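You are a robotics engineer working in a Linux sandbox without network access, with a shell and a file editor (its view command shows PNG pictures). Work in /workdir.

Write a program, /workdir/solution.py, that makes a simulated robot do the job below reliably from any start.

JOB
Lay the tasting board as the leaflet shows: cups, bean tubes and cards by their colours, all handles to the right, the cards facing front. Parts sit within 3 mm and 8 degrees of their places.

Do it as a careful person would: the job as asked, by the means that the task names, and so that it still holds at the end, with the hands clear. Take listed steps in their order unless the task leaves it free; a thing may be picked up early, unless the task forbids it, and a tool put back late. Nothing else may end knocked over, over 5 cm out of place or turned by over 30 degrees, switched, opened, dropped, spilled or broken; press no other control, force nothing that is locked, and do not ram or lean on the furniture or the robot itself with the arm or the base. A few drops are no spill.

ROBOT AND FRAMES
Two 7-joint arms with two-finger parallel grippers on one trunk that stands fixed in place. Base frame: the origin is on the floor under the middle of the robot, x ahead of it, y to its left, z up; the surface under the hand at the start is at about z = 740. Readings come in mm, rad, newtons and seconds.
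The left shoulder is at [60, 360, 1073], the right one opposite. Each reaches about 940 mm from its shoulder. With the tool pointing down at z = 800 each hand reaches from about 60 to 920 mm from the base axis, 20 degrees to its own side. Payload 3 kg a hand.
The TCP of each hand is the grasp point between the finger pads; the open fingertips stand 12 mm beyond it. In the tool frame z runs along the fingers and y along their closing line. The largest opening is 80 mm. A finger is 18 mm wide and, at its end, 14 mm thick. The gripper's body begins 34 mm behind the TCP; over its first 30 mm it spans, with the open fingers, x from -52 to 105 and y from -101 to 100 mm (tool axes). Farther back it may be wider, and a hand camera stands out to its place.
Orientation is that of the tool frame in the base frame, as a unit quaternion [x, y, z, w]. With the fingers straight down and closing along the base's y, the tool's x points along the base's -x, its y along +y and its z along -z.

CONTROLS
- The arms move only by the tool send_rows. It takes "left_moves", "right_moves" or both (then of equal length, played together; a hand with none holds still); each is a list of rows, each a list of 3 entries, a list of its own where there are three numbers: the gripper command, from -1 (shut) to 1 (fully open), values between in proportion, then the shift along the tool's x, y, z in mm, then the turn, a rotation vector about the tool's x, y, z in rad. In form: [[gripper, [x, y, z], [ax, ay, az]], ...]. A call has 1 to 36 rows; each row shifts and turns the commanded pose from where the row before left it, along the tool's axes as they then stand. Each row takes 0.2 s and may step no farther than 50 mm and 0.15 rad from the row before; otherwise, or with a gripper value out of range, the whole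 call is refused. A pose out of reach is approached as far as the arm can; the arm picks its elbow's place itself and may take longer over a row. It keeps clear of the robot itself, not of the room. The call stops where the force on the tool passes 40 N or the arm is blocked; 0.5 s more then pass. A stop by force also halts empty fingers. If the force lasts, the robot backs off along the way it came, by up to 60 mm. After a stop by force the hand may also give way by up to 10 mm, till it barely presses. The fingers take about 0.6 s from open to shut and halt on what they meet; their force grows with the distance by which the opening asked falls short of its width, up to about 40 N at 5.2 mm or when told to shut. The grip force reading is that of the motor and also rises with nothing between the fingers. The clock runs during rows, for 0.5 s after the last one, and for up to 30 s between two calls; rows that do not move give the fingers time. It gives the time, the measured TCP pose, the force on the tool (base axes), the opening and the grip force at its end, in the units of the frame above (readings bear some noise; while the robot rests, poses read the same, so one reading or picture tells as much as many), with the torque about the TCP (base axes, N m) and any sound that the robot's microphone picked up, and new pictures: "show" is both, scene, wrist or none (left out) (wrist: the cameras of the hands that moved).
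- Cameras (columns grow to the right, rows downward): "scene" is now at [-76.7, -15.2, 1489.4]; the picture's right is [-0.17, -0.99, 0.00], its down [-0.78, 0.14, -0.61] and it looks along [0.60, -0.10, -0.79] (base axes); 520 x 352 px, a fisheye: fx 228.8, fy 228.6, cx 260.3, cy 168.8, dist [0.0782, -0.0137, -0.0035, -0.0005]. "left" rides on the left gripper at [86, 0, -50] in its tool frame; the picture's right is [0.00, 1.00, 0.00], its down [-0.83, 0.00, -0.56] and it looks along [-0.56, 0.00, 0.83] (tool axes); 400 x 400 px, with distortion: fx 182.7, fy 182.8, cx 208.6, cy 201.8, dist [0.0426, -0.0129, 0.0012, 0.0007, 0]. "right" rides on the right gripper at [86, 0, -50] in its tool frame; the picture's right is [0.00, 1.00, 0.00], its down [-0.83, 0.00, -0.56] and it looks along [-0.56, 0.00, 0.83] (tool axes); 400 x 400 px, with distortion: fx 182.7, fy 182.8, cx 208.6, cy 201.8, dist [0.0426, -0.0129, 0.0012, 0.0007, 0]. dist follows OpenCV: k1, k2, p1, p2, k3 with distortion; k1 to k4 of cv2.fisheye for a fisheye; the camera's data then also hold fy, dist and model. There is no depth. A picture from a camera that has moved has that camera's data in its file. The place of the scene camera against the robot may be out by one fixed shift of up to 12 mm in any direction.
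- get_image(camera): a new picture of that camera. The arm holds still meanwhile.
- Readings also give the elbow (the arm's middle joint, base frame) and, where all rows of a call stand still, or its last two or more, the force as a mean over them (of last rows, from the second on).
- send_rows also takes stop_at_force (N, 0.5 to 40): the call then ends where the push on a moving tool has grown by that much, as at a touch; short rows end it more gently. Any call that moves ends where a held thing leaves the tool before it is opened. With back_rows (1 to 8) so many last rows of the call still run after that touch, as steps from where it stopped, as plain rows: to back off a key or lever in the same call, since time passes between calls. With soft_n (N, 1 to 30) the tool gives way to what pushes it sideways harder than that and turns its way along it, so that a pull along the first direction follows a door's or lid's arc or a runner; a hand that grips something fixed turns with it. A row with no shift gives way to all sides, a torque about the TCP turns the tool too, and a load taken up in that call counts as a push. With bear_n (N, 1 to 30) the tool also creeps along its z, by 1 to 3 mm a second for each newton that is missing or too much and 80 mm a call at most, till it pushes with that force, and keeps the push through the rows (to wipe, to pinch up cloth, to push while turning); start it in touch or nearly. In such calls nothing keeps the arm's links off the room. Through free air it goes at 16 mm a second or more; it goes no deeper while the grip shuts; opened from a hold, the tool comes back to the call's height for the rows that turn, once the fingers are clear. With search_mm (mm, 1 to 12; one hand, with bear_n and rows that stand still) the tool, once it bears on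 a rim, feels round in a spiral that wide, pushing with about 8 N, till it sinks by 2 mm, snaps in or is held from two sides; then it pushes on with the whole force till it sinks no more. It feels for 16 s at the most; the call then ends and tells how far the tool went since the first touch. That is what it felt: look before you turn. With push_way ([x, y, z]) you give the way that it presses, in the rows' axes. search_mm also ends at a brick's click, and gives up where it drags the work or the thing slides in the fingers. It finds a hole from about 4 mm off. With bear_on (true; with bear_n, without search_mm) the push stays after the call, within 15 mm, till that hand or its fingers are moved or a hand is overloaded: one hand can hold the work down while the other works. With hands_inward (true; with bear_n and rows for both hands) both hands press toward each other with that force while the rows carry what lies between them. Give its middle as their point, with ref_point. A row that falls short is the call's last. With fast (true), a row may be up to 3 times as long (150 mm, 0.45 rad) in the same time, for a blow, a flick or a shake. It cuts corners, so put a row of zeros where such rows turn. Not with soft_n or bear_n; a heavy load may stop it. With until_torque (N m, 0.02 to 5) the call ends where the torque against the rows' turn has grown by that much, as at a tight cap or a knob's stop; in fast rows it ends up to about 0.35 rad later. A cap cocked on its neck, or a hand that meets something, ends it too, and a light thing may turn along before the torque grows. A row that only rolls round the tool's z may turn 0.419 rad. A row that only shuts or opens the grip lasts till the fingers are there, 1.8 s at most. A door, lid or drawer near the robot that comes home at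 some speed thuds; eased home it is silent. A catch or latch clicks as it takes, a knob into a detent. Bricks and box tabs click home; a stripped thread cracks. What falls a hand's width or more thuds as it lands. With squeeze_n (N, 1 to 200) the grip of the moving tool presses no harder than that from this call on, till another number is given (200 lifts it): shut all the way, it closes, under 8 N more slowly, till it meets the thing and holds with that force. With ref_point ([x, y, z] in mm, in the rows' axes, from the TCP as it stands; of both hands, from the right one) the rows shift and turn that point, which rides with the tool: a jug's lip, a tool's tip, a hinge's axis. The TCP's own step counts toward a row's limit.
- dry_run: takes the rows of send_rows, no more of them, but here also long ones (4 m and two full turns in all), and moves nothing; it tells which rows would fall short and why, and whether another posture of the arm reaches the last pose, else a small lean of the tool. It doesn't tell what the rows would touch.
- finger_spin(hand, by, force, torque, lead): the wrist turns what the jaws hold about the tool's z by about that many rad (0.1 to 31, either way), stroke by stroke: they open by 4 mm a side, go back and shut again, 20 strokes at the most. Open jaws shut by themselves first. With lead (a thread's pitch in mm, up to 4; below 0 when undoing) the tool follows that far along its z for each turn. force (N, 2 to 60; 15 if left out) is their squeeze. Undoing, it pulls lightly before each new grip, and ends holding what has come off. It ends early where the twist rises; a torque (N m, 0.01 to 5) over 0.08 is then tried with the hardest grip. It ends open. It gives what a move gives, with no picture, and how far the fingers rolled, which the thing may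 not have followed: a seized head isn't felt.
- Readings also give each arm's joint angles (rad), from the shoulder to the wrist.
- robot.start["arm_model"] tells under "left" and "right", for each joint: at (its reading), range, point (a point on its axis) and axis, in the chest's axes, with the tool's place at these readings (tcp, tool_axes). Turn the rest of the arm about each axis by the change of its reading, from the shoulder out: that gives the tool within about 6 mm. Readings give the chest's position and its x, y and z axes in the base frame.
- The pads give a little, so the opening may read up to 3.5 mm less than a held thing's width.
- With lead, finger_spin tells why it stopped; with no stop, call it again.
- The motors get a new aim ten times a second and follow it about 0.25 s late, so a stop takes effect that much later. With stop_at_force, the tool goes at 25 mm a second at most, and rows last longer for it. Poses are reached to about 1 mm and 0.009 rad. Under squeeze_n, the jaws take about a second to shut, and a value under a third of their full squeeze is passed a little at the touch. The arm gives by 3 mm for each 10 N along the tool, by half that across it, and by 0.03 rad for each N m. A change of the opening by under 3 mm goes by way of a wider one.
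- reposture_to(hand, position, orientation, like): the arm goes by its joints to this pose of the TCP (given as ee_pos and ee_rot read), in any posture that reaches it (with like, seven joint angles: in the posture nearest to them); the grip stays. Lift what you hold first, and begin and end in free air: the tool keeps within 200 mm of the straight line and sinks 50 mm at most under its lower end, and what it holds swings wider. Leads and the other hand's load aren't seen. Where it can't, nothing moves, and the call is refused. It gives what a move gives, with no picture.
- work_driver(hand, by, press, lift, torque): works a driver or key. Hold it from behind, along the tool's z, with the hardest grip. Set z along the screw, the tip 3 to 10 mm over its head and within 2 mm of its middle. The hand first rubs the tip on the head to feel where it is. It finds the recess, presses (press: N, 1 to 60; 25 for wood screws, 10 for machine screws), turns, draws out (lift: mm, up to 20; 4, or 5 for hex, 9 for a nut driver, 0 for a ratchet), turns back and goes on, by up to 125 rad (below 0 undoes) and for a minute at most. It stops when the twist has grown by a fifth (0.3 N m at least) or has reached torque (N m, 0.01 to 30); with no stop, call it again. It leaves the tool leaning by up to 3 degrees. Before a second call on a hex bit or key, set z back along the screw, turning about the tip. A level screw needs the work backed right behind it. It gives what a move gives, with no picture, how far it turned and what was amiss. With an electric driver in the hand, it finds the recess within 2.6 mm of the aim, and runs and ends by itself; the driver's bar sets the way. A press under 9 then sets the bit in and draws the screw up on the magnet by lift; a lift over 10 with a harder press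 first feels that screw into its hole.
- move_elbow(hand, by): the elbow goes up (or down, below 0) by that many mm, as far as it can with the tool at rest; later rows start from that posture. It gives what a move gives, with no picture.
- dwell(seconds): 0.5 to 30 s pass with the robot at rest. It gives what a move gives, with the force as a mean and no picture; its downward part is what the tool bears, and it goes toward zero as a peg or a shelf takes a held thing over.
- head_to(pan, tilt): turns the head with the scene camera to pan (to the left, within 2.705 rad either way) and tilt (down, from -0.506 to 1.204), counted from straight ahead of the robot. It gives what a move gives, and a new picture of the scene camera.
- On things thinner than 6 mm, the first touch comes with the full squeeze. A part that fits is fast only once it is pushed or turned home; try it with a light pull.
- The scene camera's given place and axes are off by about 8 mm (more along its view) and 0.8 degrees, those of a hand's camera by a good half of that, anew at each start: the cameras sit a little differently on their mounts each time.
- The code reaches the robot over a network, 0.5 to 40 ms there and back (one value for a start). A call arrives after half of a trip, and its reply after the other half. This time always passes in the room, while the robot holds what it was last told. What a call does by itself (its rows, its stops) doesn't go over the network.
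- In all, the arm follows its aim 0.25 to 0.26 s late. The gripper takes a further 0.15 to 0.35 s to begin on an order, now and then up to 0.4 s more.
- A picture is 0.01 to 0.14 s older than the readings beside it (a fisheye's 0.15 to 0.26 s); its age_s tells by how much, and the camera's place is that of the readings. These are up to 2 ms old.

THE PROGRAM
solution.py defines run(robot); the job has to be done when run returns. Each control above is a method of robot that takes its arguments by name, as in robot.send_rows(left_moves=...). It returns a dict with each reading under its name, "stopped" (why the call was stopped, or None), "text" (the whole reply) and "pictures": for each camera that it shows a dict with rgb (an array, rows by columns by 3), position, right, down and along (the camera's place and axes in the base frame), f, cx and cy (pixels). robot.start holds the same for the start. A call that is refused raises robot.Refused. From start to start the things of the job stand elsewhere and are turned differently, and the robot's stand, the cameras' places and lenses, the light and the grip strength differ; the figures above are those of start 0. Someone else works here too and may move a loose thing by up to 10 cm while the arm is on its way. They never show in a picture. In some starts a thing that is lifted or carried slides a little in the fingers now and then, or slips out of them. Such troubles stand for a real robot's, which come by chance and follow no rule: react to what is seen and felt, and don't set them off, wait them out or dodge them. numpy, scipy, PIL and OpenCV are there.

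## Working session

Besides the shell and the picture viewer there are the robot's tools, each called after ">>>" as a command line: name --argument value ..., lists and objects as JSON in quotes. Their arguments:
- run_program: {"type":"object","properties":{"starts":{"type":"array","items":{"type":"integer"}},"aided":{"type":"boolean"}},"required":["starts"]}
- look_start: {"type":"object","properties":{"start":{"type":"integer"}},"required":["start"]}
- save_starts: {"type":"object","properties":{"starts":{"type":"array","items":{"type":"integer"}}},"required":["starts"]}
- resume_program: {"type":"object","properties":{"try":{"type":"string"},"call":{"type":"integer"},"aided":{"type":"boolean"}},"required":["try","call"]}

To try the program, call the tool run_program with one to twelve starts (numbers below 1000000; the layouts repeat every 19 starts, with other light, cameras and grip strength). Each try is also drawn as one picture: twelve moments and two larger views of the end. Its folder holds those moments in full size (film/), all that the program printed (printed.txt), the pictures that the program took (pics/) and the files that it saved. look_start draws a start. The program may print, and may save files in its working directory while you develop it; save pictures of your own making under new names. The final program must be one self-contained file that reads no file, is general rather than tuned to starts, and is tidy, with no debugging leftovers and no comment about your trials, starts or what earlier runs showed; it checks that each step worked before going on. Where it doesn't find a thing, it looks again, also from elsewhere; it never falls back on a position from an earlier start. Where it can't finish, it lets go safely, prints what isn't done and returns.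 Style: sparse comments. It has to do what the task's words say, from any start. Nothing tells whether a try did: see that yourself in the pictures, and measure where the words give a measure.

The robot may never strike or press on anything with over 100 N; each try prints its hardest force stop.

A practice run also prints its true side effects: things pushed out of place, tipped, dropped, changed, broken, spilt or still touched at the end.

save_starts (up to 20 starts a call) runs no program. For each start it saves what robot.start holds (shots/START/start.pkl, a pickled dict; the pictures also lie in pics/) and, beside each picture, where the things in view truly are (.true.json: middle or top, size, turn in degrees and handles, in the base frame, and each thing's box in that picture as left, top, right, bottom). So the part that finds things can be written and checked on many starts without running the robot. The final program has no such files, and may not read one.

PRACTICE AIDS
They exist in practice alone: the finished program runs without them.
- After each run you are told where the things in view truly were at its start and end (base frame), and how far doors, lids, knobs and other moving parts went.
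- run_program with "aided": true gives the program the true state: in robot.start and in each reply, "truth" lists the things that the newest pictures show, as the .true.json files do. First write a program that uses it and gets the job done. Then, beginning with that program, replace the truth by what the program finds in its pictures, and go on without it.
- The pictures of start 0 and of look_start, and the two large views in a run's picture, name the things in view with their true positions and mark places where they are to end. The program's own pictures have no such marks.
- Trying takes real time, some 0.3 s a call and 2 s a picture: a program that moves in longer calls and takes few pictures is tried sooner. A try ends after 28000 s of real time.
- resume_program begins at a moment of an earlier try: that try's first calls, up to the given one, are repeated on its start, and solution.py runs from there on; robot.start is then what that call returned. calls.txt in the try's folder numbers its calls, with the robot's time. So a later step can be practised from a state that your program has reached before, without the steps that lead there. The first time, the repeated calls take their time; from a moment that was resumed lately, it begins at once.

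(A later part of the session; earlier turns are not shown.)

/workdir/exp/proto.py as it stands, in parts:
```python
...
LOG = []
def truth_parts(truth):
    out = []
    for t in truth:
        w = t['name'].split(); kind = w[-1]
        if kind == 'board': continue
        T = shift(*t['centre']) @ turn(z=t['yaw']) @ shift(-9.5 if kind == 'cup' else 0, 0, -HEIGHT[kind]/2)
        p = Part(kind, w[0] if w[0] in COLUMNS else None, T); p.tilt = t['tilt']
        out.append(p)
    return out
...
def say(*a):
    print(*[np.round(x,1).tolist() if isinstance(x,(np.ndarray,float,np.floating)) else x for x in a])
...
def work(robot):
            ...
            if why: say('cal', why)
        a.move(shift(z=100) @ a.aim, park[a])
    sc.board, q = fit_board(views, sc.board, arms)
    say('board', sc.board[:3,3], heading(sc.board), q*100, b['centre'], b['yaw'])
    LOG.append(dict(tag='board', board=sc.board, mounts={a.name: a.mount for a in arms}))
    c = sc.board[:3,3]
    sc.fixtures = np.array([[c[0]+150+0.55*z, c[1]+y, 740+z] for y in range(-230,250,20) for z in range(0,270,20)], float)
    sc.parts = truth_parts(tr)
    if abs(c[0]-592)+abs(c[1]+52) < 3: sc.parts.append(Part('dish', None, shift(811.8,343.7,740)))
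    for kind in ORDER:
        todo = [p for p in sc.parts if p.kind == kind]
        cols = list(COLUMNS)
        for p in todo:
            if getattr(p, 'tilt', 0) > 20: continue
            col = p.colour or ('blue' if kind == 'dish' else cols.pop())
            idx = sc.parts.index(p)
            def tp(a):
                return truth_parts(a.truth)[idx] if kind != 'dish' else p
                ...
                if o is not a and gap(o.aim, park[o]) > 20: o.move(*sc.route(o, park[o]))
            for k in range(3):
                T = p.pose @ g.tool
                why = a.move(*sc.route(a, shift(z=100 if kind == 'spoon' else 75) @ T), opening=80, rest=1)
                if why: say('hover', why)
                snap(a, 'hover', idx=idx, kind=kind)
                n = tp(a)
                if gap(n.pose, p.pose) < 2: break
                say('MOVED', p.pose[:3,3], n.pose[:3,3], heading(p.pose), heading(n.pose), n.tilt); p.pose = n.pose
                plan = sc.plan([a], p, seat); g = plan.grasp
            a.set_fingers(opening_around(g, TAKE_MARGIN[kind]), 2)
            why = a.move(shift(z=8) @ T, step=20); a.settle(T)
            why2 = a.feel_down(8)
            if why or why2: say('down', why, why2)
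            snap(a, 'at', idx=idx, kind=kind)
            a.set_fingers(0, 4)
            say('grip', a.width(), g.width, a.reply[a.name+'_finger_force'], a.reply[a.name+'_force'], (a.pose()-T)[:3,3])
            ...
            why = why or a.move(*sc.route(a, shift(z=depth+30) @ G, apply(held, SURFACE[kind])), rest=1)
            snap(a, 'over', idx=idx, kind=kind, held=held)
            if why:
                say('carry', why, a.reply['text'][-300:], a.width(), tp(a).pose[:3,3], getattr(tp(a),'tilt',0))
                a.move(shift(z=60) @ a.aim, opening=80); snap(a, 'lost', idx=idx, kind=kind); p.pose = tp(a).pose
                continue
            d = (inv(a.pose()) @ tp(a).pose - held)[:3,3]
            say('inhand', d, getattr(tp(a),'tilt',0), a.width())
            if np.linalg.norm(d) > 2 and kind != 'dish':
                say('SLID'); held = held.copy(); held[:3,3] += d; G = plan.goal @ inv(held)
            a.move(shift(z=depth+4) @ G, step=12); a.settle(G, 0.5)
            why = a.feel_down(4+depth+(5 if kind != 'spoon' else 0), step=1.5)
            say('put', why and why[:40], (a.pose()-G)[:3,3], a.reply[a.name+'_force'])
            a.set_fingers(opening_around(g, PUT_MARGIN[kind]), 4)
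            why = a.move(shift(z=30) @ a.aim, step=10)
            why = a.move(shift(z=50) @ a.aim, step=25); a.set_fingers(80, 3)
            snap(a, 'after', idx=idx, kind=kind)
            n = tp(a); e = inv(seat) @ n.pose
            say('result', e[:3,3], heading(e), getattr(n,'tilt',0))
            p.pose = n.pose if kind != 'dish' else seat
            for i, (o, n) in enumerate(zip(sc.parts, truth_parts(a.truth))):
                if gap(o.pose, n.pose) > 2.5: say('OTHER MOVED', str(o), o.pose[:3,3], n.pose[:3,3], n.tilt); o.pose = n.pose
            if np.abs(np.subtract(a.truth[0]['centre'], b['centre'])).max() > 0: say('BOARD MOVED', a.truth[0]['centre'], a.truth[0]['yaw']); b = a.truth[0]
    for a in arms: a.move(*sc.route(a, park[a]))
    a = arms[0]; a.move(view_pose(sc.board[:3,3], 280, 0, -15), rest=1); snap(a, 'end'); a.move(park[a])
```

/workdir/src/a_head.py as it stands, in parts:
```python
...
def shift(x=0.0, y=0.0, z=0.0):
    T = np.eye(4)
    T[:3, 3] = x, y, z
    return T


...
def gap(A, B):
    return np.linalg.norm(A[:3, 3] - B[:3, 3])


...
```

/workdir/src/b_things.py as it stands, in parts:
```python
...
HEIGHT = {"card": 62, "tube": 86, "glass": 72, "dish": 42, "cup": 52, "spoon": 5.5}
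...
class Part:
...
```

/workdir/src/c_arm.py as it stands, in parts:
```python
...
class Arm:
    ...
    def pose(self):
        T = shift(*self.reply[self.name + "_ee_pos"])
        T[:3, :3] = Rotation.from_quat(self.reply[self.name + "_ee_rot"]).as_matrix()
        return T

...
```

>>> run_program --starts '[0]' --aided true

```text
start 0: the program crashed; ended at 70 s after 42 calls; force stops 0; side effects: none; picture: runs/008_start0/film.png
truly, at the start (base frame, mm): tasting board middle [592.0, -52.0, 752.0], turned -89.0 degrees; red origin card middle [590.0, -316.0, 779.0], turned -90.0 degrees; red bean tube middle [700.0, -395.0, 791.0], turned -90.0 degrees; small water glass middle [622.0, 220.0, 784.0], turned 174.0 degrees; red tasting cup middle [683.0, 354.0, 774.0], turned 35.0 degrees; tasting spoon middle [477.0, -454.0, 759.0], turned 0.0 degrees; green origin card middle [710.0, -316.0, 779.0], turned -90.0 degrees; green bean tube middle [490.0, -395.0, 791.0], turned -90.0 degrees; small water glass middle [698.0, 260.0, 784.0], turned -35.0 degrees; green tasting cup middle [471.0, 371.0, 774.0], turned -108.0 degrees; tasting spoon middle [595.0, -454.0, 759.0], turned 0.0 degrees; blue origin card middle [470.0, -316.0, 779.0], turned -90.0 degrees; blue bean tube middle [595.0, -395.0, 791.0], turned -90.0 degrees; small water glass middle [436.0, 152.0, 776.0], turned -162.0 degrees; blue tasting cup middle [570.0, 368.0, 774.0], turned -58.0 degrees; tasting spoon middle [713.0, -454.0, 759.0], turned 0.0 degrees
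truly, at the end (base frame, mm): tasting board middle [592.0, -52.0, 752.0], turned -89.0 degrees; red origin card middle [590.0, -316.0, 779.0], turned -90.0 degrees; red bean tube middle [700.0, -395.0, 791.0], turned -90.0 degrees; small water glass middle [622.0, 220.0, 784.0], turned 174.0 degrees; red tasting cup middle [683.0, 354.0, 774.0], turned 35.0 degrees; green origin card middle [710.0, -316.0, 779.0], turned -90.0 degrees; green bean tube middle [490.0, -395.0, 791.0], turned -90.0 degrees; small water glass middle [698.0, 260.0, 784.0], turned -35.0 degrees; green tasting cup middle [471.0, 371.0, 774.0], turned -108.0 degrees; blue origin card middle [470.0, -316.0, 779.0], turned -90.0 degrees; blue bean tube middle [595.0, -395.0, 791.0], turned -90.0 degrees; small water glass middle [436.0, 152.0, 776.0], turned -162.0 degrees; blue tasting cup middle [570.0, 368.0, 774.0], turned -58.0 degrees; sugar cube pot middle [813.0, 343.0, 761.0], turned 62.0 degrees; tasting fittings board middle [595.0, -380.0, 750.0], turned -90.0 degrees; tasting leaflet middle [853.0, -24.0, 873.0], turned -89.0 degrees
board [592.0, -51.3, 763.3] -89.2 96.7 [592.0, -52.0, 752.0] -89.0
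== red card red right ((0, 0, 50), 0, 3.0, 0.0, 180) cost 1.0 time 0.1 clock 65.8
Traceback (most recent call last):
  File "solution.py", line 575, in run
    try: work(robot)
         ~~~~^^^^^^^
  File "solution.py", line 624, in work
    n = tp(a)
  File "solution.py", line 611, in tp
    return truth_parts(a.truth)[idx] if kind != 'dish' else p
           ~~~~~~~~~~~^^^^^^^^^
  File "solution.py", line 559, in truth_parts
    T = shift(*t['centre']) @ turn(z=t['yaw']) @ shift(-9.5 if kind == 'cup' else 0, 0, -HEIGHT[kind]/2)
                                                                                         ~~~~~~^^^^^^
KeyError: 'pot'
```

```bash
cd /workdir; python3 - <<'EOF'
s=open('exp/proto.py').read()
s=s.replace("        if kind == 'board': continue\n","        kind = {'pot':'dish'}.get(kind, kind)\n        if kind not in HEIGHT: continue\n")
s=s.replace("""                return truth_parts(a.truth)[idx] if kind != 'dish' else p
""","""                c = [n for n in truth_parts(a.truth) if n.kind == kind and n.colour == p.colour]
                if kind in ('glass', 'spoon'):
                    c = [n for n in c if not any(o is not p and o.kind == kind and gap(o.pose, n.pose) < 6 for o in sc.parts)]
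                if not c: say('not in truth'); return p
                return min(c, key=lambda n: gap(n.pose, a.pose()))
""")
s=s.replace("""            for i, (o, n) in enumerate(zip(sc.parts, truth_parts(a.truth))):
                if gap(o.pose, n.pose) > 2.5: say('OTHER MOVED', str(o), o.pose[:3,3], n.pose[:3,3], n.tilt); o.pose = n.pose
            if np.abs(np.subtract(a.truth[0]['centre'], b['centre'])).max() > 0: say('BOARD MOVED', a.truth[0]['centre'], a.truth[0]['yaw']); b = a.truth[0]
""","""            for n in truth_parts(a.truth):
                c = [o for o in sc.parts if o.kind == n.kind and o.colour == n.colour]
                if not c: continue
                o = min(c, key=lambda o: gap(o.pose, n.pose))
                if gap(o.pose, n.pose) > 2.5: say('OTHER MOVED', str(o), o.pose[:3,3], n.pose[:3,3], n.tilt); o.pose = n.pose
            for t in a.truth:
                if t['name'] == 'tasting board' and t['centre'] != b['centre']: say('BOARD MOVED', t['centre'], t['yaw']); b = t
""")
s=s.replace("    if abs(c[0]-592)+abs(c[1]+52) < 3: sc.parts.append(Part('dish', None, shift(811.8,343.7,740)))\n","    sc.parts += [n for l in LOG if l.get('truth') for n in truth_parts(l['truth']) if n.kind == 'dish'][:1]\n    print({t['name']: (t['size'], t['centre'], t['yaw']) for l in LOG if l.get('truth') for t in l['truth'] if t['name'].split()[-1] not in HEIGHT})\n")
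s=s.replace("p.pose = n.pose if kind != 'dish' else seat","p.pose = n.pose").replace(" and kind != 'dish':",":")
open('exp/proto.py','w').write(s)
EOF
cat src/a_head.py src/b_things.py src/c_arm.py src/d_view.py src/e_plan.py exp/proto.py > solution.py
```

```text
(no output)
```

>>> run_program --starts '[0]' --aided true

```text
start 0: the program ran to its end; ended at 502 s after 364 calls; force stops 0; side effects: none; picture: runs/009_start0/film.png
truly, at the start (base frame, mm): tasting board middle [592.0, -52.0, 752.0], turned -89.0 degrees; red origin card middle [590.0, -316.0, 779.0], turned -90.0 degrees; red bean tube middle [700.0, -395.0, 791.0], turned -90.0 degrees; small water glass middle [622.0, 220.0, 784.0], turned 174.0 degrees; red tasting cup middle [683.0, 354.0, 774.0], turned 35.0 degrees; tasting spoon middle [477.0, -454.0, 759.0], turned 0.0 degrees; green origin card middle [710.0, -316.0, 779.0], turned -90.0 degrees; green bean tube middle [490.0, -395.0, 791.0], turned -90.0 degrees; small water glass middle [698.0, 260.0, 784.0], turned -35.0 degrees; green tasting cup middle [471.0, 371.0, 774.0], turned -108.0 degrees; tasting spoon middle [595.0, -454.0, 759.0], turned 0.0 degrees; blue origin card middle [470.0, -316.0, 779.0], turned -90.0 degrees; blue bean tube middle [595.0, -395.0, 791.0], turned -90.0 degrees; small water glass middle [436.0, 152.0, 776.0], turned -162.0 degrees; blue tasting cup middle [570.0, 368.0, 774.0], turned -58.0 degrees; tasting spoon middle [713.0, -454.0, 759.0], turned 0.0 degrees
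truly, at the end (base frame, mm): tasting board middle [592.0, -52.0, 752.0], turned -89.0 degrees; red origin card middle [672.0, 86.0, 781.0], turned -89.0 degrees; red bean tube middle [621.0, 57.0, 789.0], turned -89.0 degrees; small water glass middle [623.0, -109.0, 790.0], turned 151.0 degrees; red tasting cup middle [552.0, 81.0, 780.0], turned -89.0 degrees; tasting spoon middle [477.0, -454.0, 759.0], turned 0.0 degrees; green origin card middle [674.0, -22.0, 781.0], turned -89.0 degrees; green bean tube middle [622.0, -51.0, 789.0], turned -89.0 degrees; small water glass middle [621.0, -2.0, 790.0], turned -30.0 degrees; green tasting cup middle [553.0, -27.0, 780.0], turned -89.0 degrees; tasting spoon middle [504.0, -25.0, 764.0], turned -89.0 degrees; blue origin card middle [675.0, -130.0, 781.0], turned -89.0 degrees; blue bean tube middle [623.0, -159.0, 789.0], turned -90.0 degrees; small water glass middle [619.0, 107.0, 790.0], turned -134.0 degrees; blue tasting cup middle [555.0, -135.0, 780.0], turned -89.0 degrees; tasting spoon middle [503.0, 84.0, 764.0], turned -90.0 degrees
.9] -119.7 0
== glass green left ((0, 0, 56), 0, 3.0, 0.0) cost 0.2 time 0.8 clock 260.0
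grip 44.7 44.8 39.7 [0.7, -0.1, 0.2] [0.6, -0.2, 0.4]
inhand [0.8, -0.2, -0.2] 0 44.7
inhand [1.1, -0.5, -0.4] 0 44.7
put stopped in row 12 (left hand): the force [0.1, -0.6, -1.8] [-0.3, 0.7, -1.1]
result [1.0, -0.4, -1.9] 59.3 0
== glass red left ((0, 0, 56), -15, 3.0, 0.0) cost 0.5 time 0.9 clock 288.3
grip 44.6 44.8 39.9 [0.2, 0.5, -0.4] [-0.4, 0.3, 1.0]
inhand [0.3, 0.2, -0.4] 0 44.6
inhand [-0.3, 0.1, -0.5] 0 44.6
put stopped in row 12 (left hand): the force [-0.2, 0.5, -1.9] [-0.1, 1.1, -0.5]
result [-0.1, -1.0, -1.9] -44.7 0
== dish blue left ((0, 0, 29), 0, 3.0, 0.0) cost 0.0 time 0.5 clock 314.2
grip 48.5 46.1 40.0 [0.7, 0.2, -1.0] [0.2, -0.3, 1.1]
inhand [-0.9, 0.1, -0.3] 0 48.5
inhand [-0.2, 0.0, -0.2] 0 48.5
put stopped in row 12 (left hand): the force [-0.5, -0.5, -1.7] [1.3, 0.7, -0.4]
result [1.1, -0.2, -1.9] 149.3 0
== red cup red left ((0, 0, 49), 0, 3.0, 0.0, 310) cost 1.5 time 0.8 clock 339.1
grip 53.6 54.6 39.9 [0.5, -0.2, 0.1] [0.1, 0.7, 0.9]
inhand [0.4, -0.2, 0.1] 0 53.6
inhand [0.0, -0.1, 0.3] 0 53.6
put stopped in row 12 (left hand): the force [0.1, 0.2, -1.8] [-0.5, -0.2, 0.2]
result [-0.4, -0.4, -1.9] 0.3 0
== green cup green left ((0, 0, 49), -15, 3.0, 0.0, 150) cost 1.9 time 1.2 clock 366.4
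grip 54.4 54.6 40.0 [-0.4, 0.2, -0.2] [0.4, 0.2, -0.1]
inhand [-0.7, 0.3, -0.6] 0 54.4
inhand [-0.1, 0.8, -0.6] 0 54.4
put stopped in row 11 (left hand): the force [-0.4, -0.5, -2.1] [0.4, 0.6, -0.3]
result [-0.4, -0.8, -1.9] 0.3 0
== blue cup blue left ((0, 0, 41), -30, 3.0, 0.0, 310) cost 0.7 time 0.6 clock 395.8
grip 53.9 53.4 40.0 [0.0, 0.4, -0.4] [-0.3, -0.2, 0.2]
inhand [0.5, -0.4, -0.5] 1 53.9
inhand [0.9, -0.1, 0.3] 1 53.9
put stopped in row 12 (left hand): the force [0.2, -0.1, -2.1] [-0.6, -0.6, -0.4]
result [-0.4, -0.2, -1.9] 0.3 0
spoon NO PLAN
== spoon green right ((32, 0, 3), 0, 10.0, 0, 180) cost 6.4 time 0.1 clock 234.9
grip 6.3 6.0 40.4 [0.0, 0.6, 0.5] [-0.2, -0.2, 0.6]
inhand [-0.1, 0.7, -0.5] 0 6.3
inhand [-0.1, -0.1, 0.3] 0 6.3
put stopped in row 5 (right hand): the force [-0.3, -0.2, 2.0] [-0.6, -0.1, 0.0]
result [0.4, -0.7, 0.4] 0.3 0
== spoon red right ((37, 0, 3), 0, 10.0, 5, 180) cost 3.7 time 0.1 clock 465.0
grip 6.8 6.0 39.6 [1.6, 0.1, 1.9] [-0.2, -0.5, 0.2]
inhand [0.1, -0.4, -0.4] 4 6.8
inhand [0.2, -0.0, 0.4] 4 6.8
put stopped in row 4 (right hand): the force [0.1, 0.4, 4.1] [-0.5, 0.7, 0.9]
result [-0.6, -0.3, 0.4] -0.7 0
```

```bash
cd /workdir; cat runs/009_start0/printed.txt
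```

```text
board [592.0, -51.4, 763.9] -89.3 97.4 [592.0, -52.0, 752.0] -89.0
{'tasting board': ([400.0, 210.0, 24.0], [592.0, -52.0, 752.0], -89.0), 'sugar cube pot': ([50.0, 50.0, 42.0], [813.0, 343.0, 761.0], 62.0), 'tasting leaflet': ([420.0, 193.0, 265.0], [853.0, -24.0, 873.0], -89.0), 'tasting fittings board': ([210.0, 340.0, 20.0], [595.0, -380.0, 750.0], -90.0), 'tasting parts board': ([210.0, 340.0, 8.0], [593.0, 322.0, 744.0], -93.0)}
== red card red right ((0, 0, 50), 0, 3.0, 0.0, 180) cost 1.0 time 0.1 clock 65.7
grip 2.0 2.0 39.6 [-1.4, -0.8, 0.3] [0.1, 0.2, 0.3]
inhand [0.2, -0.1, -0.5] 0 2.0
inhand [-0.3, 0.3, -0.0] 0 2.0
put stopped in row 14 (right hand): the forc [0.1, -0.0, -2.1] [0.0, 0.5, 0.3]
result [-0.4, -0.3, -1.9] 0.3 0
== green card green right ((0, 0, 50), 0, 3.0, 0.0, 180) cost 0.7 time 0.0 clock 91.9
grip 1.8 2.0 40.2 [0.4, -1.0, -0.4] [0.5, 0.2, 0.1]
inhand [-0.5, -0.7, -0.7] 0 1.8
inhand [0.4, -0.2, -0.6] 0 1.8
put stopped in row 14 (right hand): the forc [-0.3, 0.5, -2.3] [0.1, 0.3, 0.2]
result [-0.4, 0.3, -1.9] 0.3 0
== blue card blue right ((0, 0, 50), -15, 3.0, 0.0, 180) cost 1.0 time 0.1 clock 119.5
grip 1.7 2.0 40.0 [-0.7, -0.2, 0.8] [0.0, -0.4, -0.3]
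inhand [-0.6, -0.1, 0.5] 0 1.7
inhand [-0.3, 0.5, 0.0] 0 1.7
put stopped in row 14 (right hand): the forc [0.0, 0.3, -1.8] [0.3, -0.1, 0.2]
result [-0.4, -0.1, -1.9] 0.3 0
== red tube red right ((0, 0, 62), 0, 3.0, 0.0) cost 0.0 time 0.5 clock 147.4
grip 21.4 22.0 39.7 [-0.8, 0.4, 0.3] [0.3, -0.3, -0.4]
inhand [-0.3, 0.1, -0.1] 0 21.4
inhand [0.1, -0.9, 0.7] 0 21.4
put stopped in row 17 (right hand): the forc [0.1, 0.4, -1.7] [0.9, 0.2, 0.5]
result [-0.0, 0.4, -1.9] 0.3 0
== green tube green right ((0, 0, 62), -15, 3.0, 0.0) cost 0.1 time 0.5 clock 175.1
grip 20.8 22.0 40.2 [0.0, 0.1, -0.1] [0.4, 0.6, 1.7]
inhand [-0.3, 0.4, -0.5] 0 20.8
inhand [0.4, 0.8, -0.0] 0 20.8
put stopped in row 7 (right hand): the force [0.3, -0.2, 13.1] [0.7, 1.1, -0.9]
result [-0.0, -0.0, -1.9] 0.3 0
== blue tube blue right ((0, 0, 62), -15, 3.0, 0.0) cost 0.1 time 0.4 clock 202.8
grip 20.3 22.0 40.4 [0.5, -0.5, 0.4] [0.4, 0.1, 0.2]
inhand [-0.1, -0.2, 0.1] 0 20.3
inhand [0.7, 0.4, -0.1] 0 20.3
put stopped in row 17 (right hand): the forc [-0.0, 0.1, -1.8] [0.1, -0.1, 0.1]
result [-0.0, -0.4, -1.9] -0.7 0
== glass blue left ((0, 0, 56), 0, 3.0, 0.0) cost 0.3 time 0.8 clock 35.5
grip 44.9 44.8 40.1 [-1.4, -0.3, -0.3] [-0.2, -0.2, -0.7]
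inhand [0.0, 0.0, -0.2] 0 44.9
inhand [-0.1, -0.4, -0.0] 1 44.9
put stopped in row 10 (left hand): the force [-0.0, -0.3, -2.0] [1.0, -0.2, 0.9]
result [-0.0, 0.2, -1.9] -119.7 0
== glass green left ((0, 0, 56), 0, 3.0, 0.0) cost 0.2 time 0.8 clock 260.0
grip 44.7 44.8 39.7 [0.7, -0.1, 0.2] [0.6, -0.2, 0.4]
inhand [0.8, -0.2, -0.2] 0 44.7
inhand [1.1, -0.5, -0.4] 0 44.7
put stopped in row 12 (left hand): the force [0.1, -0.6, -1.8] [-0.3, 0.7, -1.1]
result [1.0, -0.4, -1.9] 59.3 0
== glass red left ((0, 0, 56), -15, 3.0, 0.0) cost 0.5 time 0.9 clock 288.3
grip 44.6 44.8 39.9 [0.2, 0.5, -0.4] [-0.4, 0.3, 1.0]
inhand [0.3, 0.2, -0.4] 0 44.6
inhand [-0.3, 0.1, -0.5] 0 44.6
put stopped in row 12 (left hand): the force [-0.2, 0.5, -1.9] [-0.1, 1.1, -0.5]
result [-0.1, -1.0, -1.9] -44.7 0
== dish blue left ((0, 0, 29), 0, 3.0, 0.0) cost 0.0 time 0.5 clock 314.2
grip 48.5 46.1 40.0 [0.7, 0.2, -1.0] [0.2, -0.3, 1.1]
inhand [-0.9, 0.1, -0.3] 0 48.5
inhand [-0.2, 0.0, -0.2] 0 48.5
put stopped in row 12 (left hand): the force [-0.5, -0.5, -1.7] [1.3, 0.7, -0.4]
result [1.1, -0.2, -1.9] 149.3 0
== red cup red left ((0, 0, 49), 0, 3.0, 0.0, 310) cost 1.5 time 0.8 clock 339.1
grip 53.6 54.6 39.9 [0.5, -0.2, 0.1] [0.1, 0.7, 0.9]
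inhand [0.4, -0.2, 0.1] 0 53.6
inhand [0.0, -0.1, 0.3] 0 53.6
put stopped in row 12 (left hand): the force [0.1, 0.2, -1.8] [-0.5, -0.2, 0.2]
result [-0.4, -0.4, -1.9] 0.3 0
== green cup green left ((0, 0, 49), -15, 3.0, 0.0, 150) cost 1.9 time 1.2 clock 366.4
grip 54.4 54.6 40.0 [-0.4, 0.2, -0.2] [0.4, 0.2, -0.1]
inhand [-0.7, 0.3, -0.6] 0 54.4
inhand [-0.1, 0.8, -0.6] 0 54.4
put stopped in row 11 (left hand): the force [-0.4, -0.5, -2.1] [0.4, 0.6, -0.3]
result [-0.4, -0.8, -1.9] 0.3 0
== blue cup blue left ((0, 0, 41), -30, 3.0, 0.0, 310) cost 0.7 time 0.6 clock 395.8
grip 53.9 53.4 40.0 [0.0, 0.4, -0.4] [-0.3, -0.2, 0.2]
inhand [0.5, -0.4, -0.5] 1 53.9
inhand [0.9, -0.1, 0.3] 1 53.9
put stopped in row 12 (left hand): the force [0.2, -0.1, -2.1] [-0.6, -0.6, -0.4]
result [-0.4, -0.2, -1.9] 0.3 0
spoon NO PLAN
== spoon green right ((32, 0, 3), 0, 10.0, 0, 180) cost 6.4 time 0.1 clock 234.9
grip 6.3 6.0 40.4 [0.0, 0.6, 0.5] [-0.2, -0.2, 0.6]
inhand [-0.1, 0.7, -0.5] 0 6.3
inhand [-0.1, -0.1, 0.3] 0 6.3
put stopped in row 5 (right hand): the force [-0.3, -0.2, 2.0] [-0.6, -0.1, 0.0]
result [0.4, -0.7, 0.4] 0.3 0
== spoon red right ((37, 0, 3), 0, 10.0, 5, 180) cost 3.7 time 0.1 clock 465.0
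grip 6.8 6.0 39.6 [1.6, 0.1, 1.9] [-0.2, -0.5, 0.2]
inhand [0.1, -0.4, -0.4] 4 6.8
inhand [0.2, -0.0, 0.4] 4 6.8
put stopped in row 4 (right hand): the force [0.1, 0.4, 4.1] [-0.5, 0.7, 0.9]
result [-0.6, -0.3, 0.4] -0.7 0
```

```bash
cd /workdir && ls -la . src exp runs && cat src/a_head.py src/b_things.py src/c_arm.py
```

```text
.:
total 36328
drwxr-xr-x  9 agent agent     4096 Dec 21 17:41 .
drwxr-xr-x 22 root  root      4096 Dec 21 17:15 ..
-rw-r--r--  1 agent agent      324 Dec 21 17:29 cal0.pkl
drwxr-xr-x  2 agent agent     4096 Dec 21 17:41 exp
-rw-r--r--  1 agent agent     1549 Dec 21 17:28 geo.py
-rw-r--r--  1 agent agent      674 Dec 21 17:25 mont.py
-rw-r--r--  1 agent agent 37094528 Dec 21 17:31 mosaic.npy
drwxr-xr-x  2 agent agent     4096 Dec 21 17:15 pics
drwxr-xr-x 10 agent agent     4096 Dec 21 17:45 runs
drwxr-xr-x 21 agent agent     4096 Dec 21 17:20 shots
-rw-r--r--  1 agent agent    30475 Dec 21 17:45 solution.py
drwxr-xr-x  2 agent agent     4096 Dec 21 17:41 src
drwxr-xr-x  3 agent agent     4096 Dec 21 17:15 start0
-rw-r--r--  1 agent agent      637 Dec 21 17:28 t1.py
-rw-r--r--  1 agent agent     3148 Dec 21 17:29 t2.py
-rw-r--r--  1 agent agent     1412 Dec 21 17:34 t3.py
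-rw-r--r--  1 agent agent     1773 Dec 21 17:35 t4.py
-rw-r--r--  1 agent agent      998 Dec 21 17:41 t5.py
drwxr-xr-x  2 agent agent     4096 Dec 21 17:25 v

exp:
total 20
drwxr-xr-x 2 agent agent 4096 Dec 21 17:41 .
drwxr-xr-x 9 agent agent 4096 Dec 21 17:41 ..
-rw-r--r-- 1 agent agent 1911 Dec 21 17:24 base.py
-rw-r--r-- 1 agent agent 7241 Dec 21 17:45 proto.py

runs:
total 40
drwxr-xr-x 10 agent agent 4096 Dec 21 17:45 .
drwxr-xr-x  9 agent agent 4096 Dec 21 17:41 ..
drwxr-xr-x  3 agent agent 4096 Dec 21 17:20 002_start1
drwxr-xr-x  3 agent agent 4096 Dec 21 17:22 003_start13
drwxr-xr-x  4 agent agent 4096 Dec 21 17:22 004_start13
drwxr-xr-x  4 agent agent 4096 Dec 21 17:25 005_start0
drwxr-xr-x  4 agent agent 4096 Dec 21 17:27 006_start0
drwxr-xr-x  4 agent agent 4096 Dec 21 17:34 007_start0
drwxr-xr-x  4 agent agent 4096 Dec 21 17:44 008_start0
drwxr-xr-x  4 agent agent 4096 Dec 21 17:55 009_start0

src:
total 40
drwxr-xr-x 2 agent agent 4096 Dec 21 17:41 .
drwxr-xr-x 9 agent agent 4096 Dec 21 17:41 ..
-rw-r--r-- 1 agent agent 2021 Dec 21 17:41 a_head.py
-rw-r--r-- 1 agent agent 1881 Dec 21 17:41 b_things.py
-rw-r--r-- 1 agent agent 6952 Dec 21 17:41 c_arm.py
-rw-r--r-- 1 agent agent 5924 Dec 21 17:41 d_view.py
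-rw-r--r-- 1 agent agent 6456 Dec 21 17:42 e_plan.py
"""Lays the tasting board in the leaflet's order: cards, tubes, glasses, sugar dish, cups, spoons.

Lengths are in mm, angles in degrees, poses are 4 x 4 matrices in the base frame.
The board's frame lies in the middle of its top, x to its right and y to its back.
"""
import itertools
from dataclasses import dataclass

import cv2
import numpy as np
from scipy import ndimage
from scipy.optimize import least_squares
from scipy.spatial.transform import Rotation


class Trouble(Exception):
    """A step did not work."""


# ---------------------------------------------------------------- geometry

def unit(v):
    return v / np.maximum(np.linalg.norm(v, axis=-1, keepdims=True), 1e-9)


def wrap(angle):
    return (angle + 180) % 360 - 180


def shift(x=0.0, y=0.0, z=0.0):
    T = np.eye(4)
    T[:3, 3] = x, y, z
    return T


def turn(x=0.0, y=0.0, z=0.0):
    T = np.eye(4)
    T[:3, :3] = Rotation.from_rotvec([x, y, z], degrees=True).as_matrix()
    return T


def inv(T):
    return np.linalg.inv(T)


def apply(T, points):
    return points @ np.swapaxes(T[..., :3, :3], -1, -2) + T[..., None, :3, 3]


def rotvec(T):
    return Rotation.from_matrix(T[:3, :3]).as_rotvec(degrees=True)


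def heading(T):
    return np.degrees(np.arctan2(T[1, 0], T[0, 0]))


def lean(T):
    return np.degrees(np.arccos(np.clip(T[2, 2], -1, 1)))


def gap(A, B):
    return np.linalg.norm(A[:3, 3] - B[:3, 3])


def grid(*axes):
    return np.stack(np.meshgrid(*axes, indexing="ij"), -1).reshape(-1, len(axes)).astype(float)


def spaced(lo, hi, step):
    return np.linspace(lo, hi, int(np.ceil(abs(hi - lo) / step)) + 1)


def ring(radius, z, count):
    a = (np.arange(count) + 0.5) * 2 * np.pi / count
    return np.c_[radius * np.cos(a), radius * np.sin(a), np.full(count, float(z))]


DOWN = turn(y=180)


def tool_pose(position, yaw=0.0, pitch=0.0, roll=0.0):
    """Fingers down; a positive pitch points them away from the camera's side."""
    return shift(*position) @ turn(z=yaw) @ DOWN @ turn(x=roll, y=-pitch)


# ---------------------------------------------------------------- the board and its parts

BOARD_HALF = np.array([200.0, 105.0])
BOARD_THICK = 24.0
MAT_THICK = 8.0
COLUMNS = {"red": -136.0, "green": -28.0, "blue": 80.0}
ORDER = ("card", "tube", "glass", "dish", "cup", "spoon")

# A part's frame lies at its foot with z up; x runs along a card or towards a handle.
SEATS = {"card": (0, 82, -12), "tube": (28, 30, -16), "glass": (-22, 30, -8),
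         "dish": (84, -38, -8), "cup": (-6, -38, -8), "spoon": (0, -87, -3)}
HEIGHT = {"card": 62, "tube": 86, "glass": 72, "dish": 42, "cup": 52, "spoon": 5.5}
PROFILE = {"tube": ((0, 86), (11, 11)), "glass": ((0, 72), (19.5, 23.2)),
           "dish": ((0, 42), (21, 24)), "cup": ((0, 15, 32, 52), (18.5, 22.5, 26, 27.5))}
SPINS_FREELY = ("tube", "glass", "dish")


def radius(kind, z):
    return np.interp(z, *PROFILE[kind])


def surface(kind):
    if kind == "card":
        return grid(spaced(-30, 30, 6), [0], spaced(0, 62, 7))
    if kind == "spoon":
        return np.r_[grid(spaced(-20, 46, 6), [-3, 3], [1, 5]), ring(1, 0, 12) * [13, 8.5, 1] + [-33, 0, 5], [[-33, 0, 0]]]
    top = HEIGHT[kind]
    rings = [ring(radius(kind, z), z, int(radius(kind, z) * 0.9)) for z in spaced(0, top, 10)]
    rings += [ring(radius(kind, top) / 2, top, 6)]
    if kind == "cup":
        rings += [grid([33, 40, 46], [-3.5, 3.5], [24, 36, 47])]
    return np.concatenate(rings)


SURFACE = {kind: surface(kind) for kind in ORDER}


@dataclass(eq=False)
class Part:
    kind: str
    colour: str = None
    pose: np.ndarray = None
    seat: str = None

    def __str__(self):
        return f"{self.colour} {self.kind}" if self.colour else self.kind

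    def points(self):
        return apply(self.pose, SURFACE[self.kind])


def seat_pose(board, kind, column):
    x, y, z = SEATS[kind]
    return board @ shift(COLUMNS[column] + x, y, z)


# ---------------------------------------------------------------- arms

SIDE = {"left": 1, "right": -1}
CAMERA_AT = np.array([86.0, 0.0, -50.0])
CAMERA_AXIS = np.array([-0.5623, 0.0, 0.8269])
FULL_OPENING = 80.0

# Palm, rear box, camera, its stalk and the wrist, as boxes in the tool frame.
HAND_BOXES = np.array([[[-20, -102, -112], [20, 102, -35]], [[-53, -18, -86], [-20, 18, -46]],
                       [[74, -16, -86], [112, 16, -48]], [[20, -6, -100], [74, 6, -68]],
                       [[-70, -92, -165], [48, 48, -108]], [[-65, -65, -290], [65, 65, -165]]], float)


def hand_corners(opening):
    fingers = grid([-9, 9], np.outer([-1, 1], [opening / 2, opening / 2 + 14.5]).ravel(), [12])
    boxes = [grid(lo_hi[:, 0], spaced(*lo_hi[:, 1], 50), lo_hi[:, 2]) for lo_hi in HAND_BOXES]
    return fingers, np.concatenate(boxes)


def box_distance(q, lo, hi):
    d = np.maximum(np.maximum(lo - q, q - hi), 0)
    return np.sqrt((d * d).sum(-1))


def clearance(tools, points, opening, fingers=True):
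    """Least distance from the hand, at each of the tool poses, to the points."""
    tools = np.asarray(tools).reshape(-1, 4, 4)
    result = np.full(len(tools), 99.0)
    for i, T in enumerate(tools):
        q = (points - T[:3, 3]) @ T[:3, :3]
        q = q[(np.abs(q[:, 0] - 22) < 125) & (np.abs(q[:, 1]) < 135) & (q[:, 2] < 45)]
        if not len(q):
            continue
        result[i] = box_distance(q[:, None], HAND_BOXES[:, 0], HAND_BOXES[:, 1]).min()
        if fingers:
            half = np.interp(q[:, 2], [-23, 12], [26, 14.5]) / 2
            d = np.c_[np.abs(q[:, 0]) - 10, np.abs(np.abs(q[:, 1]) - opening / 2 - half) - half,
                      np.abs(q[:, 2] + 11.5) - 23.5]
            result[i] = min(result[i], np.linalg.norm(np.maximum(d, 0), axis=1).min())
    return result


def split_turn(T):
    """The tool's yaw and, about its own x and y, its tilt."""
    x, y, z, w = Rotation.from_matrix((T @ DOWN)[:3, :3]).as_quat()
    yaw = np.degrees(2 * np.arctan2(z, w))
    return wrap(yaw), rotvec(inv(turn(z=yaw) @ DOWN) @ T)[:2]


def eased(count):
    steps = np.minimum(np.minimum(np.arange(count), np.arange(count)[::-1]) + 1, 3.0)
    return np.cumsum(steps) / steps.sum()


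class Arm:
    def __init__(self, robot, name):
        self.robot, self.name, self.side = robot, name, SIDE[name]
        model = robot.start["arm_model"][name]
        self.shoulder = np.add(robot.start["chest position"], model["point"][0])
        self.reply = robot.start
        self.aim = self.pose()
        self.opening = FULL_OPENING
        self.mount = np.eye(4)

    def pose(self):
        T = shift(*self.reply[self.name + "_ee_pos"])
        T[:3, :3] = Rotation.from_quat(self.reply[self.name + "_ee_rot"]).as_matrix()
        return T

    def width(self):
        return self.reply[self.name + "_width"]

    def strain(self, tools):
        """A cost for each tool pose: 0 in easy reach, infinite beyond reach or a wrist joint's range."""
        tools = np.asarray(tools).reshape(-1, 4, 4)
        z = tools[:, :3, 2]
        flange = tools[:, :3, 3] - 207 * z - self.shoulder
        forearm = unit(flange)
        for _ in range(5):
            offset = unit(forearm - (forearm * z).sum(1, keepdims=True) * z)
            wrist = flange - 88 * offset
            reach = np.linalg.norm(wrist, axis=1)
            slope = (np.arcsin(wrist[:, 2] / reach) - 0.212
                     - np.arccos(np.clip((reach ** 2 + 47625) / (785.6 * reach), -1, 1)))
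            forearm = np.c_[unit(wrist[:, :2]) * np.cos(slope)[:, None], np.sin(slope)]
        bend = np.degrees(np.arccos(np.clip((forearm * z).sum(1), -1, 1)))
        roll = self.side * np.degrees(np.arctan2((tools[:, :3, 1] * offset).sum(1) * -1,
                                                 (tools[:, :3, 0] * offset).sum(1) * -1))
        roll = np.abs(wrap(roll + 45))
        excess = np.maximum([(reach - 670) / 40, (300 - reach) / 40, (roll - 125) / 27,
                             (35 - bend) / 20, (bend - 130) / 25], 0)
        return np.where((excess > 1).any(0), np.inf, (excess ** 2).sum(0))

    def unwound(self, T):
        """Position, yaw and tilt, with the yaw counted the way the wrist can turn."""
        yaw, tilt = split_turn(T)
        dx, dy = T[:2, 3] - 150 * T[:2, 2] - self.shoulder[:2]
        middle = np.degrees(np.arctan2(dy, dx)) - 45 * self.side
        return np.r_[T[:3, 3], middle + wrap(yaw - middle), tilt]

    def between(self, start, end, step=44.0):
        a, b = self.unwound(start), self.unwound(end)
        if np.linalg.norm(rotvec(inv(start) @ end)) < 30:
            b[3] = a[3] + wrap(b[3] - a[3])
        size = max(np.linalg.norm((b - a)[:3]) / step, (abs(b[3] - a[3]) + np.linalg.norm((b - a)[4:])) / 8.2)
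        count = next(n for n in itertools.count(1) if np.diff(np.r_[0, eased(n)]).max() * size <= 1)
        points = a + np.outer(eased(count), b - a)
        return [shift(*p[:3]) @ turn(z=p[3]) @ DOWN @ turn(*p[4:]) for p in points[:-1]] + [end]

    def follow(self, poses, opening=None, **options):
        """Runs through the poses, one a row; returns why it was stopped, if it was."""
        if opening is not None:
            self.opening = opening
        grip = float(np.clip(self.opening / 40 - 1, -1, 1))
        for first in range(0, len(poses), 36):
            rows = []
            for T in poses[first:first + 36]:
                step = inv(self.aim) @ T
                rows.append([grip, step[:3, 3].tolist(), np.radians(rotvec(step)).tolist()])
                self.aim = T
            self.reply = self.robot.send_rows(**{self.name + "_moves": rows}, **options)
            why = self.reply["stopped"] or ("out of reach" if "out of reach" in self.reply["text"] else None)
            if why:
                self.aim = self.pose()
                return why
        return None

    def move(self, *waypoints, step=44.0, rest=0, **options):
        poses, last = [], self.aim
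        for T in waypoints:
            poses += self.between(last, T, step)
            last = T
        return self.follow(poses + [last] * rest, **options)

    def set_fingers(self, opening, rows=3, **options):
        return self.follow([self.aim] * rows, opening, **options)

    def settle(self, target, tolerance=0.6, tries=4):
        """Trims the aim sideways until the measured place is the target's."""
        for _ in range(tries):
            error = target[:2, 3] - self.pose()[:2, 3]
            if np.linalg.norm(error) < tolerance:
                return
            self.follow([shift(*np.clip(0.7 * error, -3, 3)) @ self.aim])

    def feel_down(self, depth, force=4.0, step=2.0):
        count = max(int(np.ceil(depth / step)), 1)
        return self.follow([shift(z=-depth * (i + 1) / count) @ self.aim for i in range(count)], stop_at_force=force)

    def look(self):
        return View(self.robot.get_image(camera=self.name)["pictures"][self.name], self)
```

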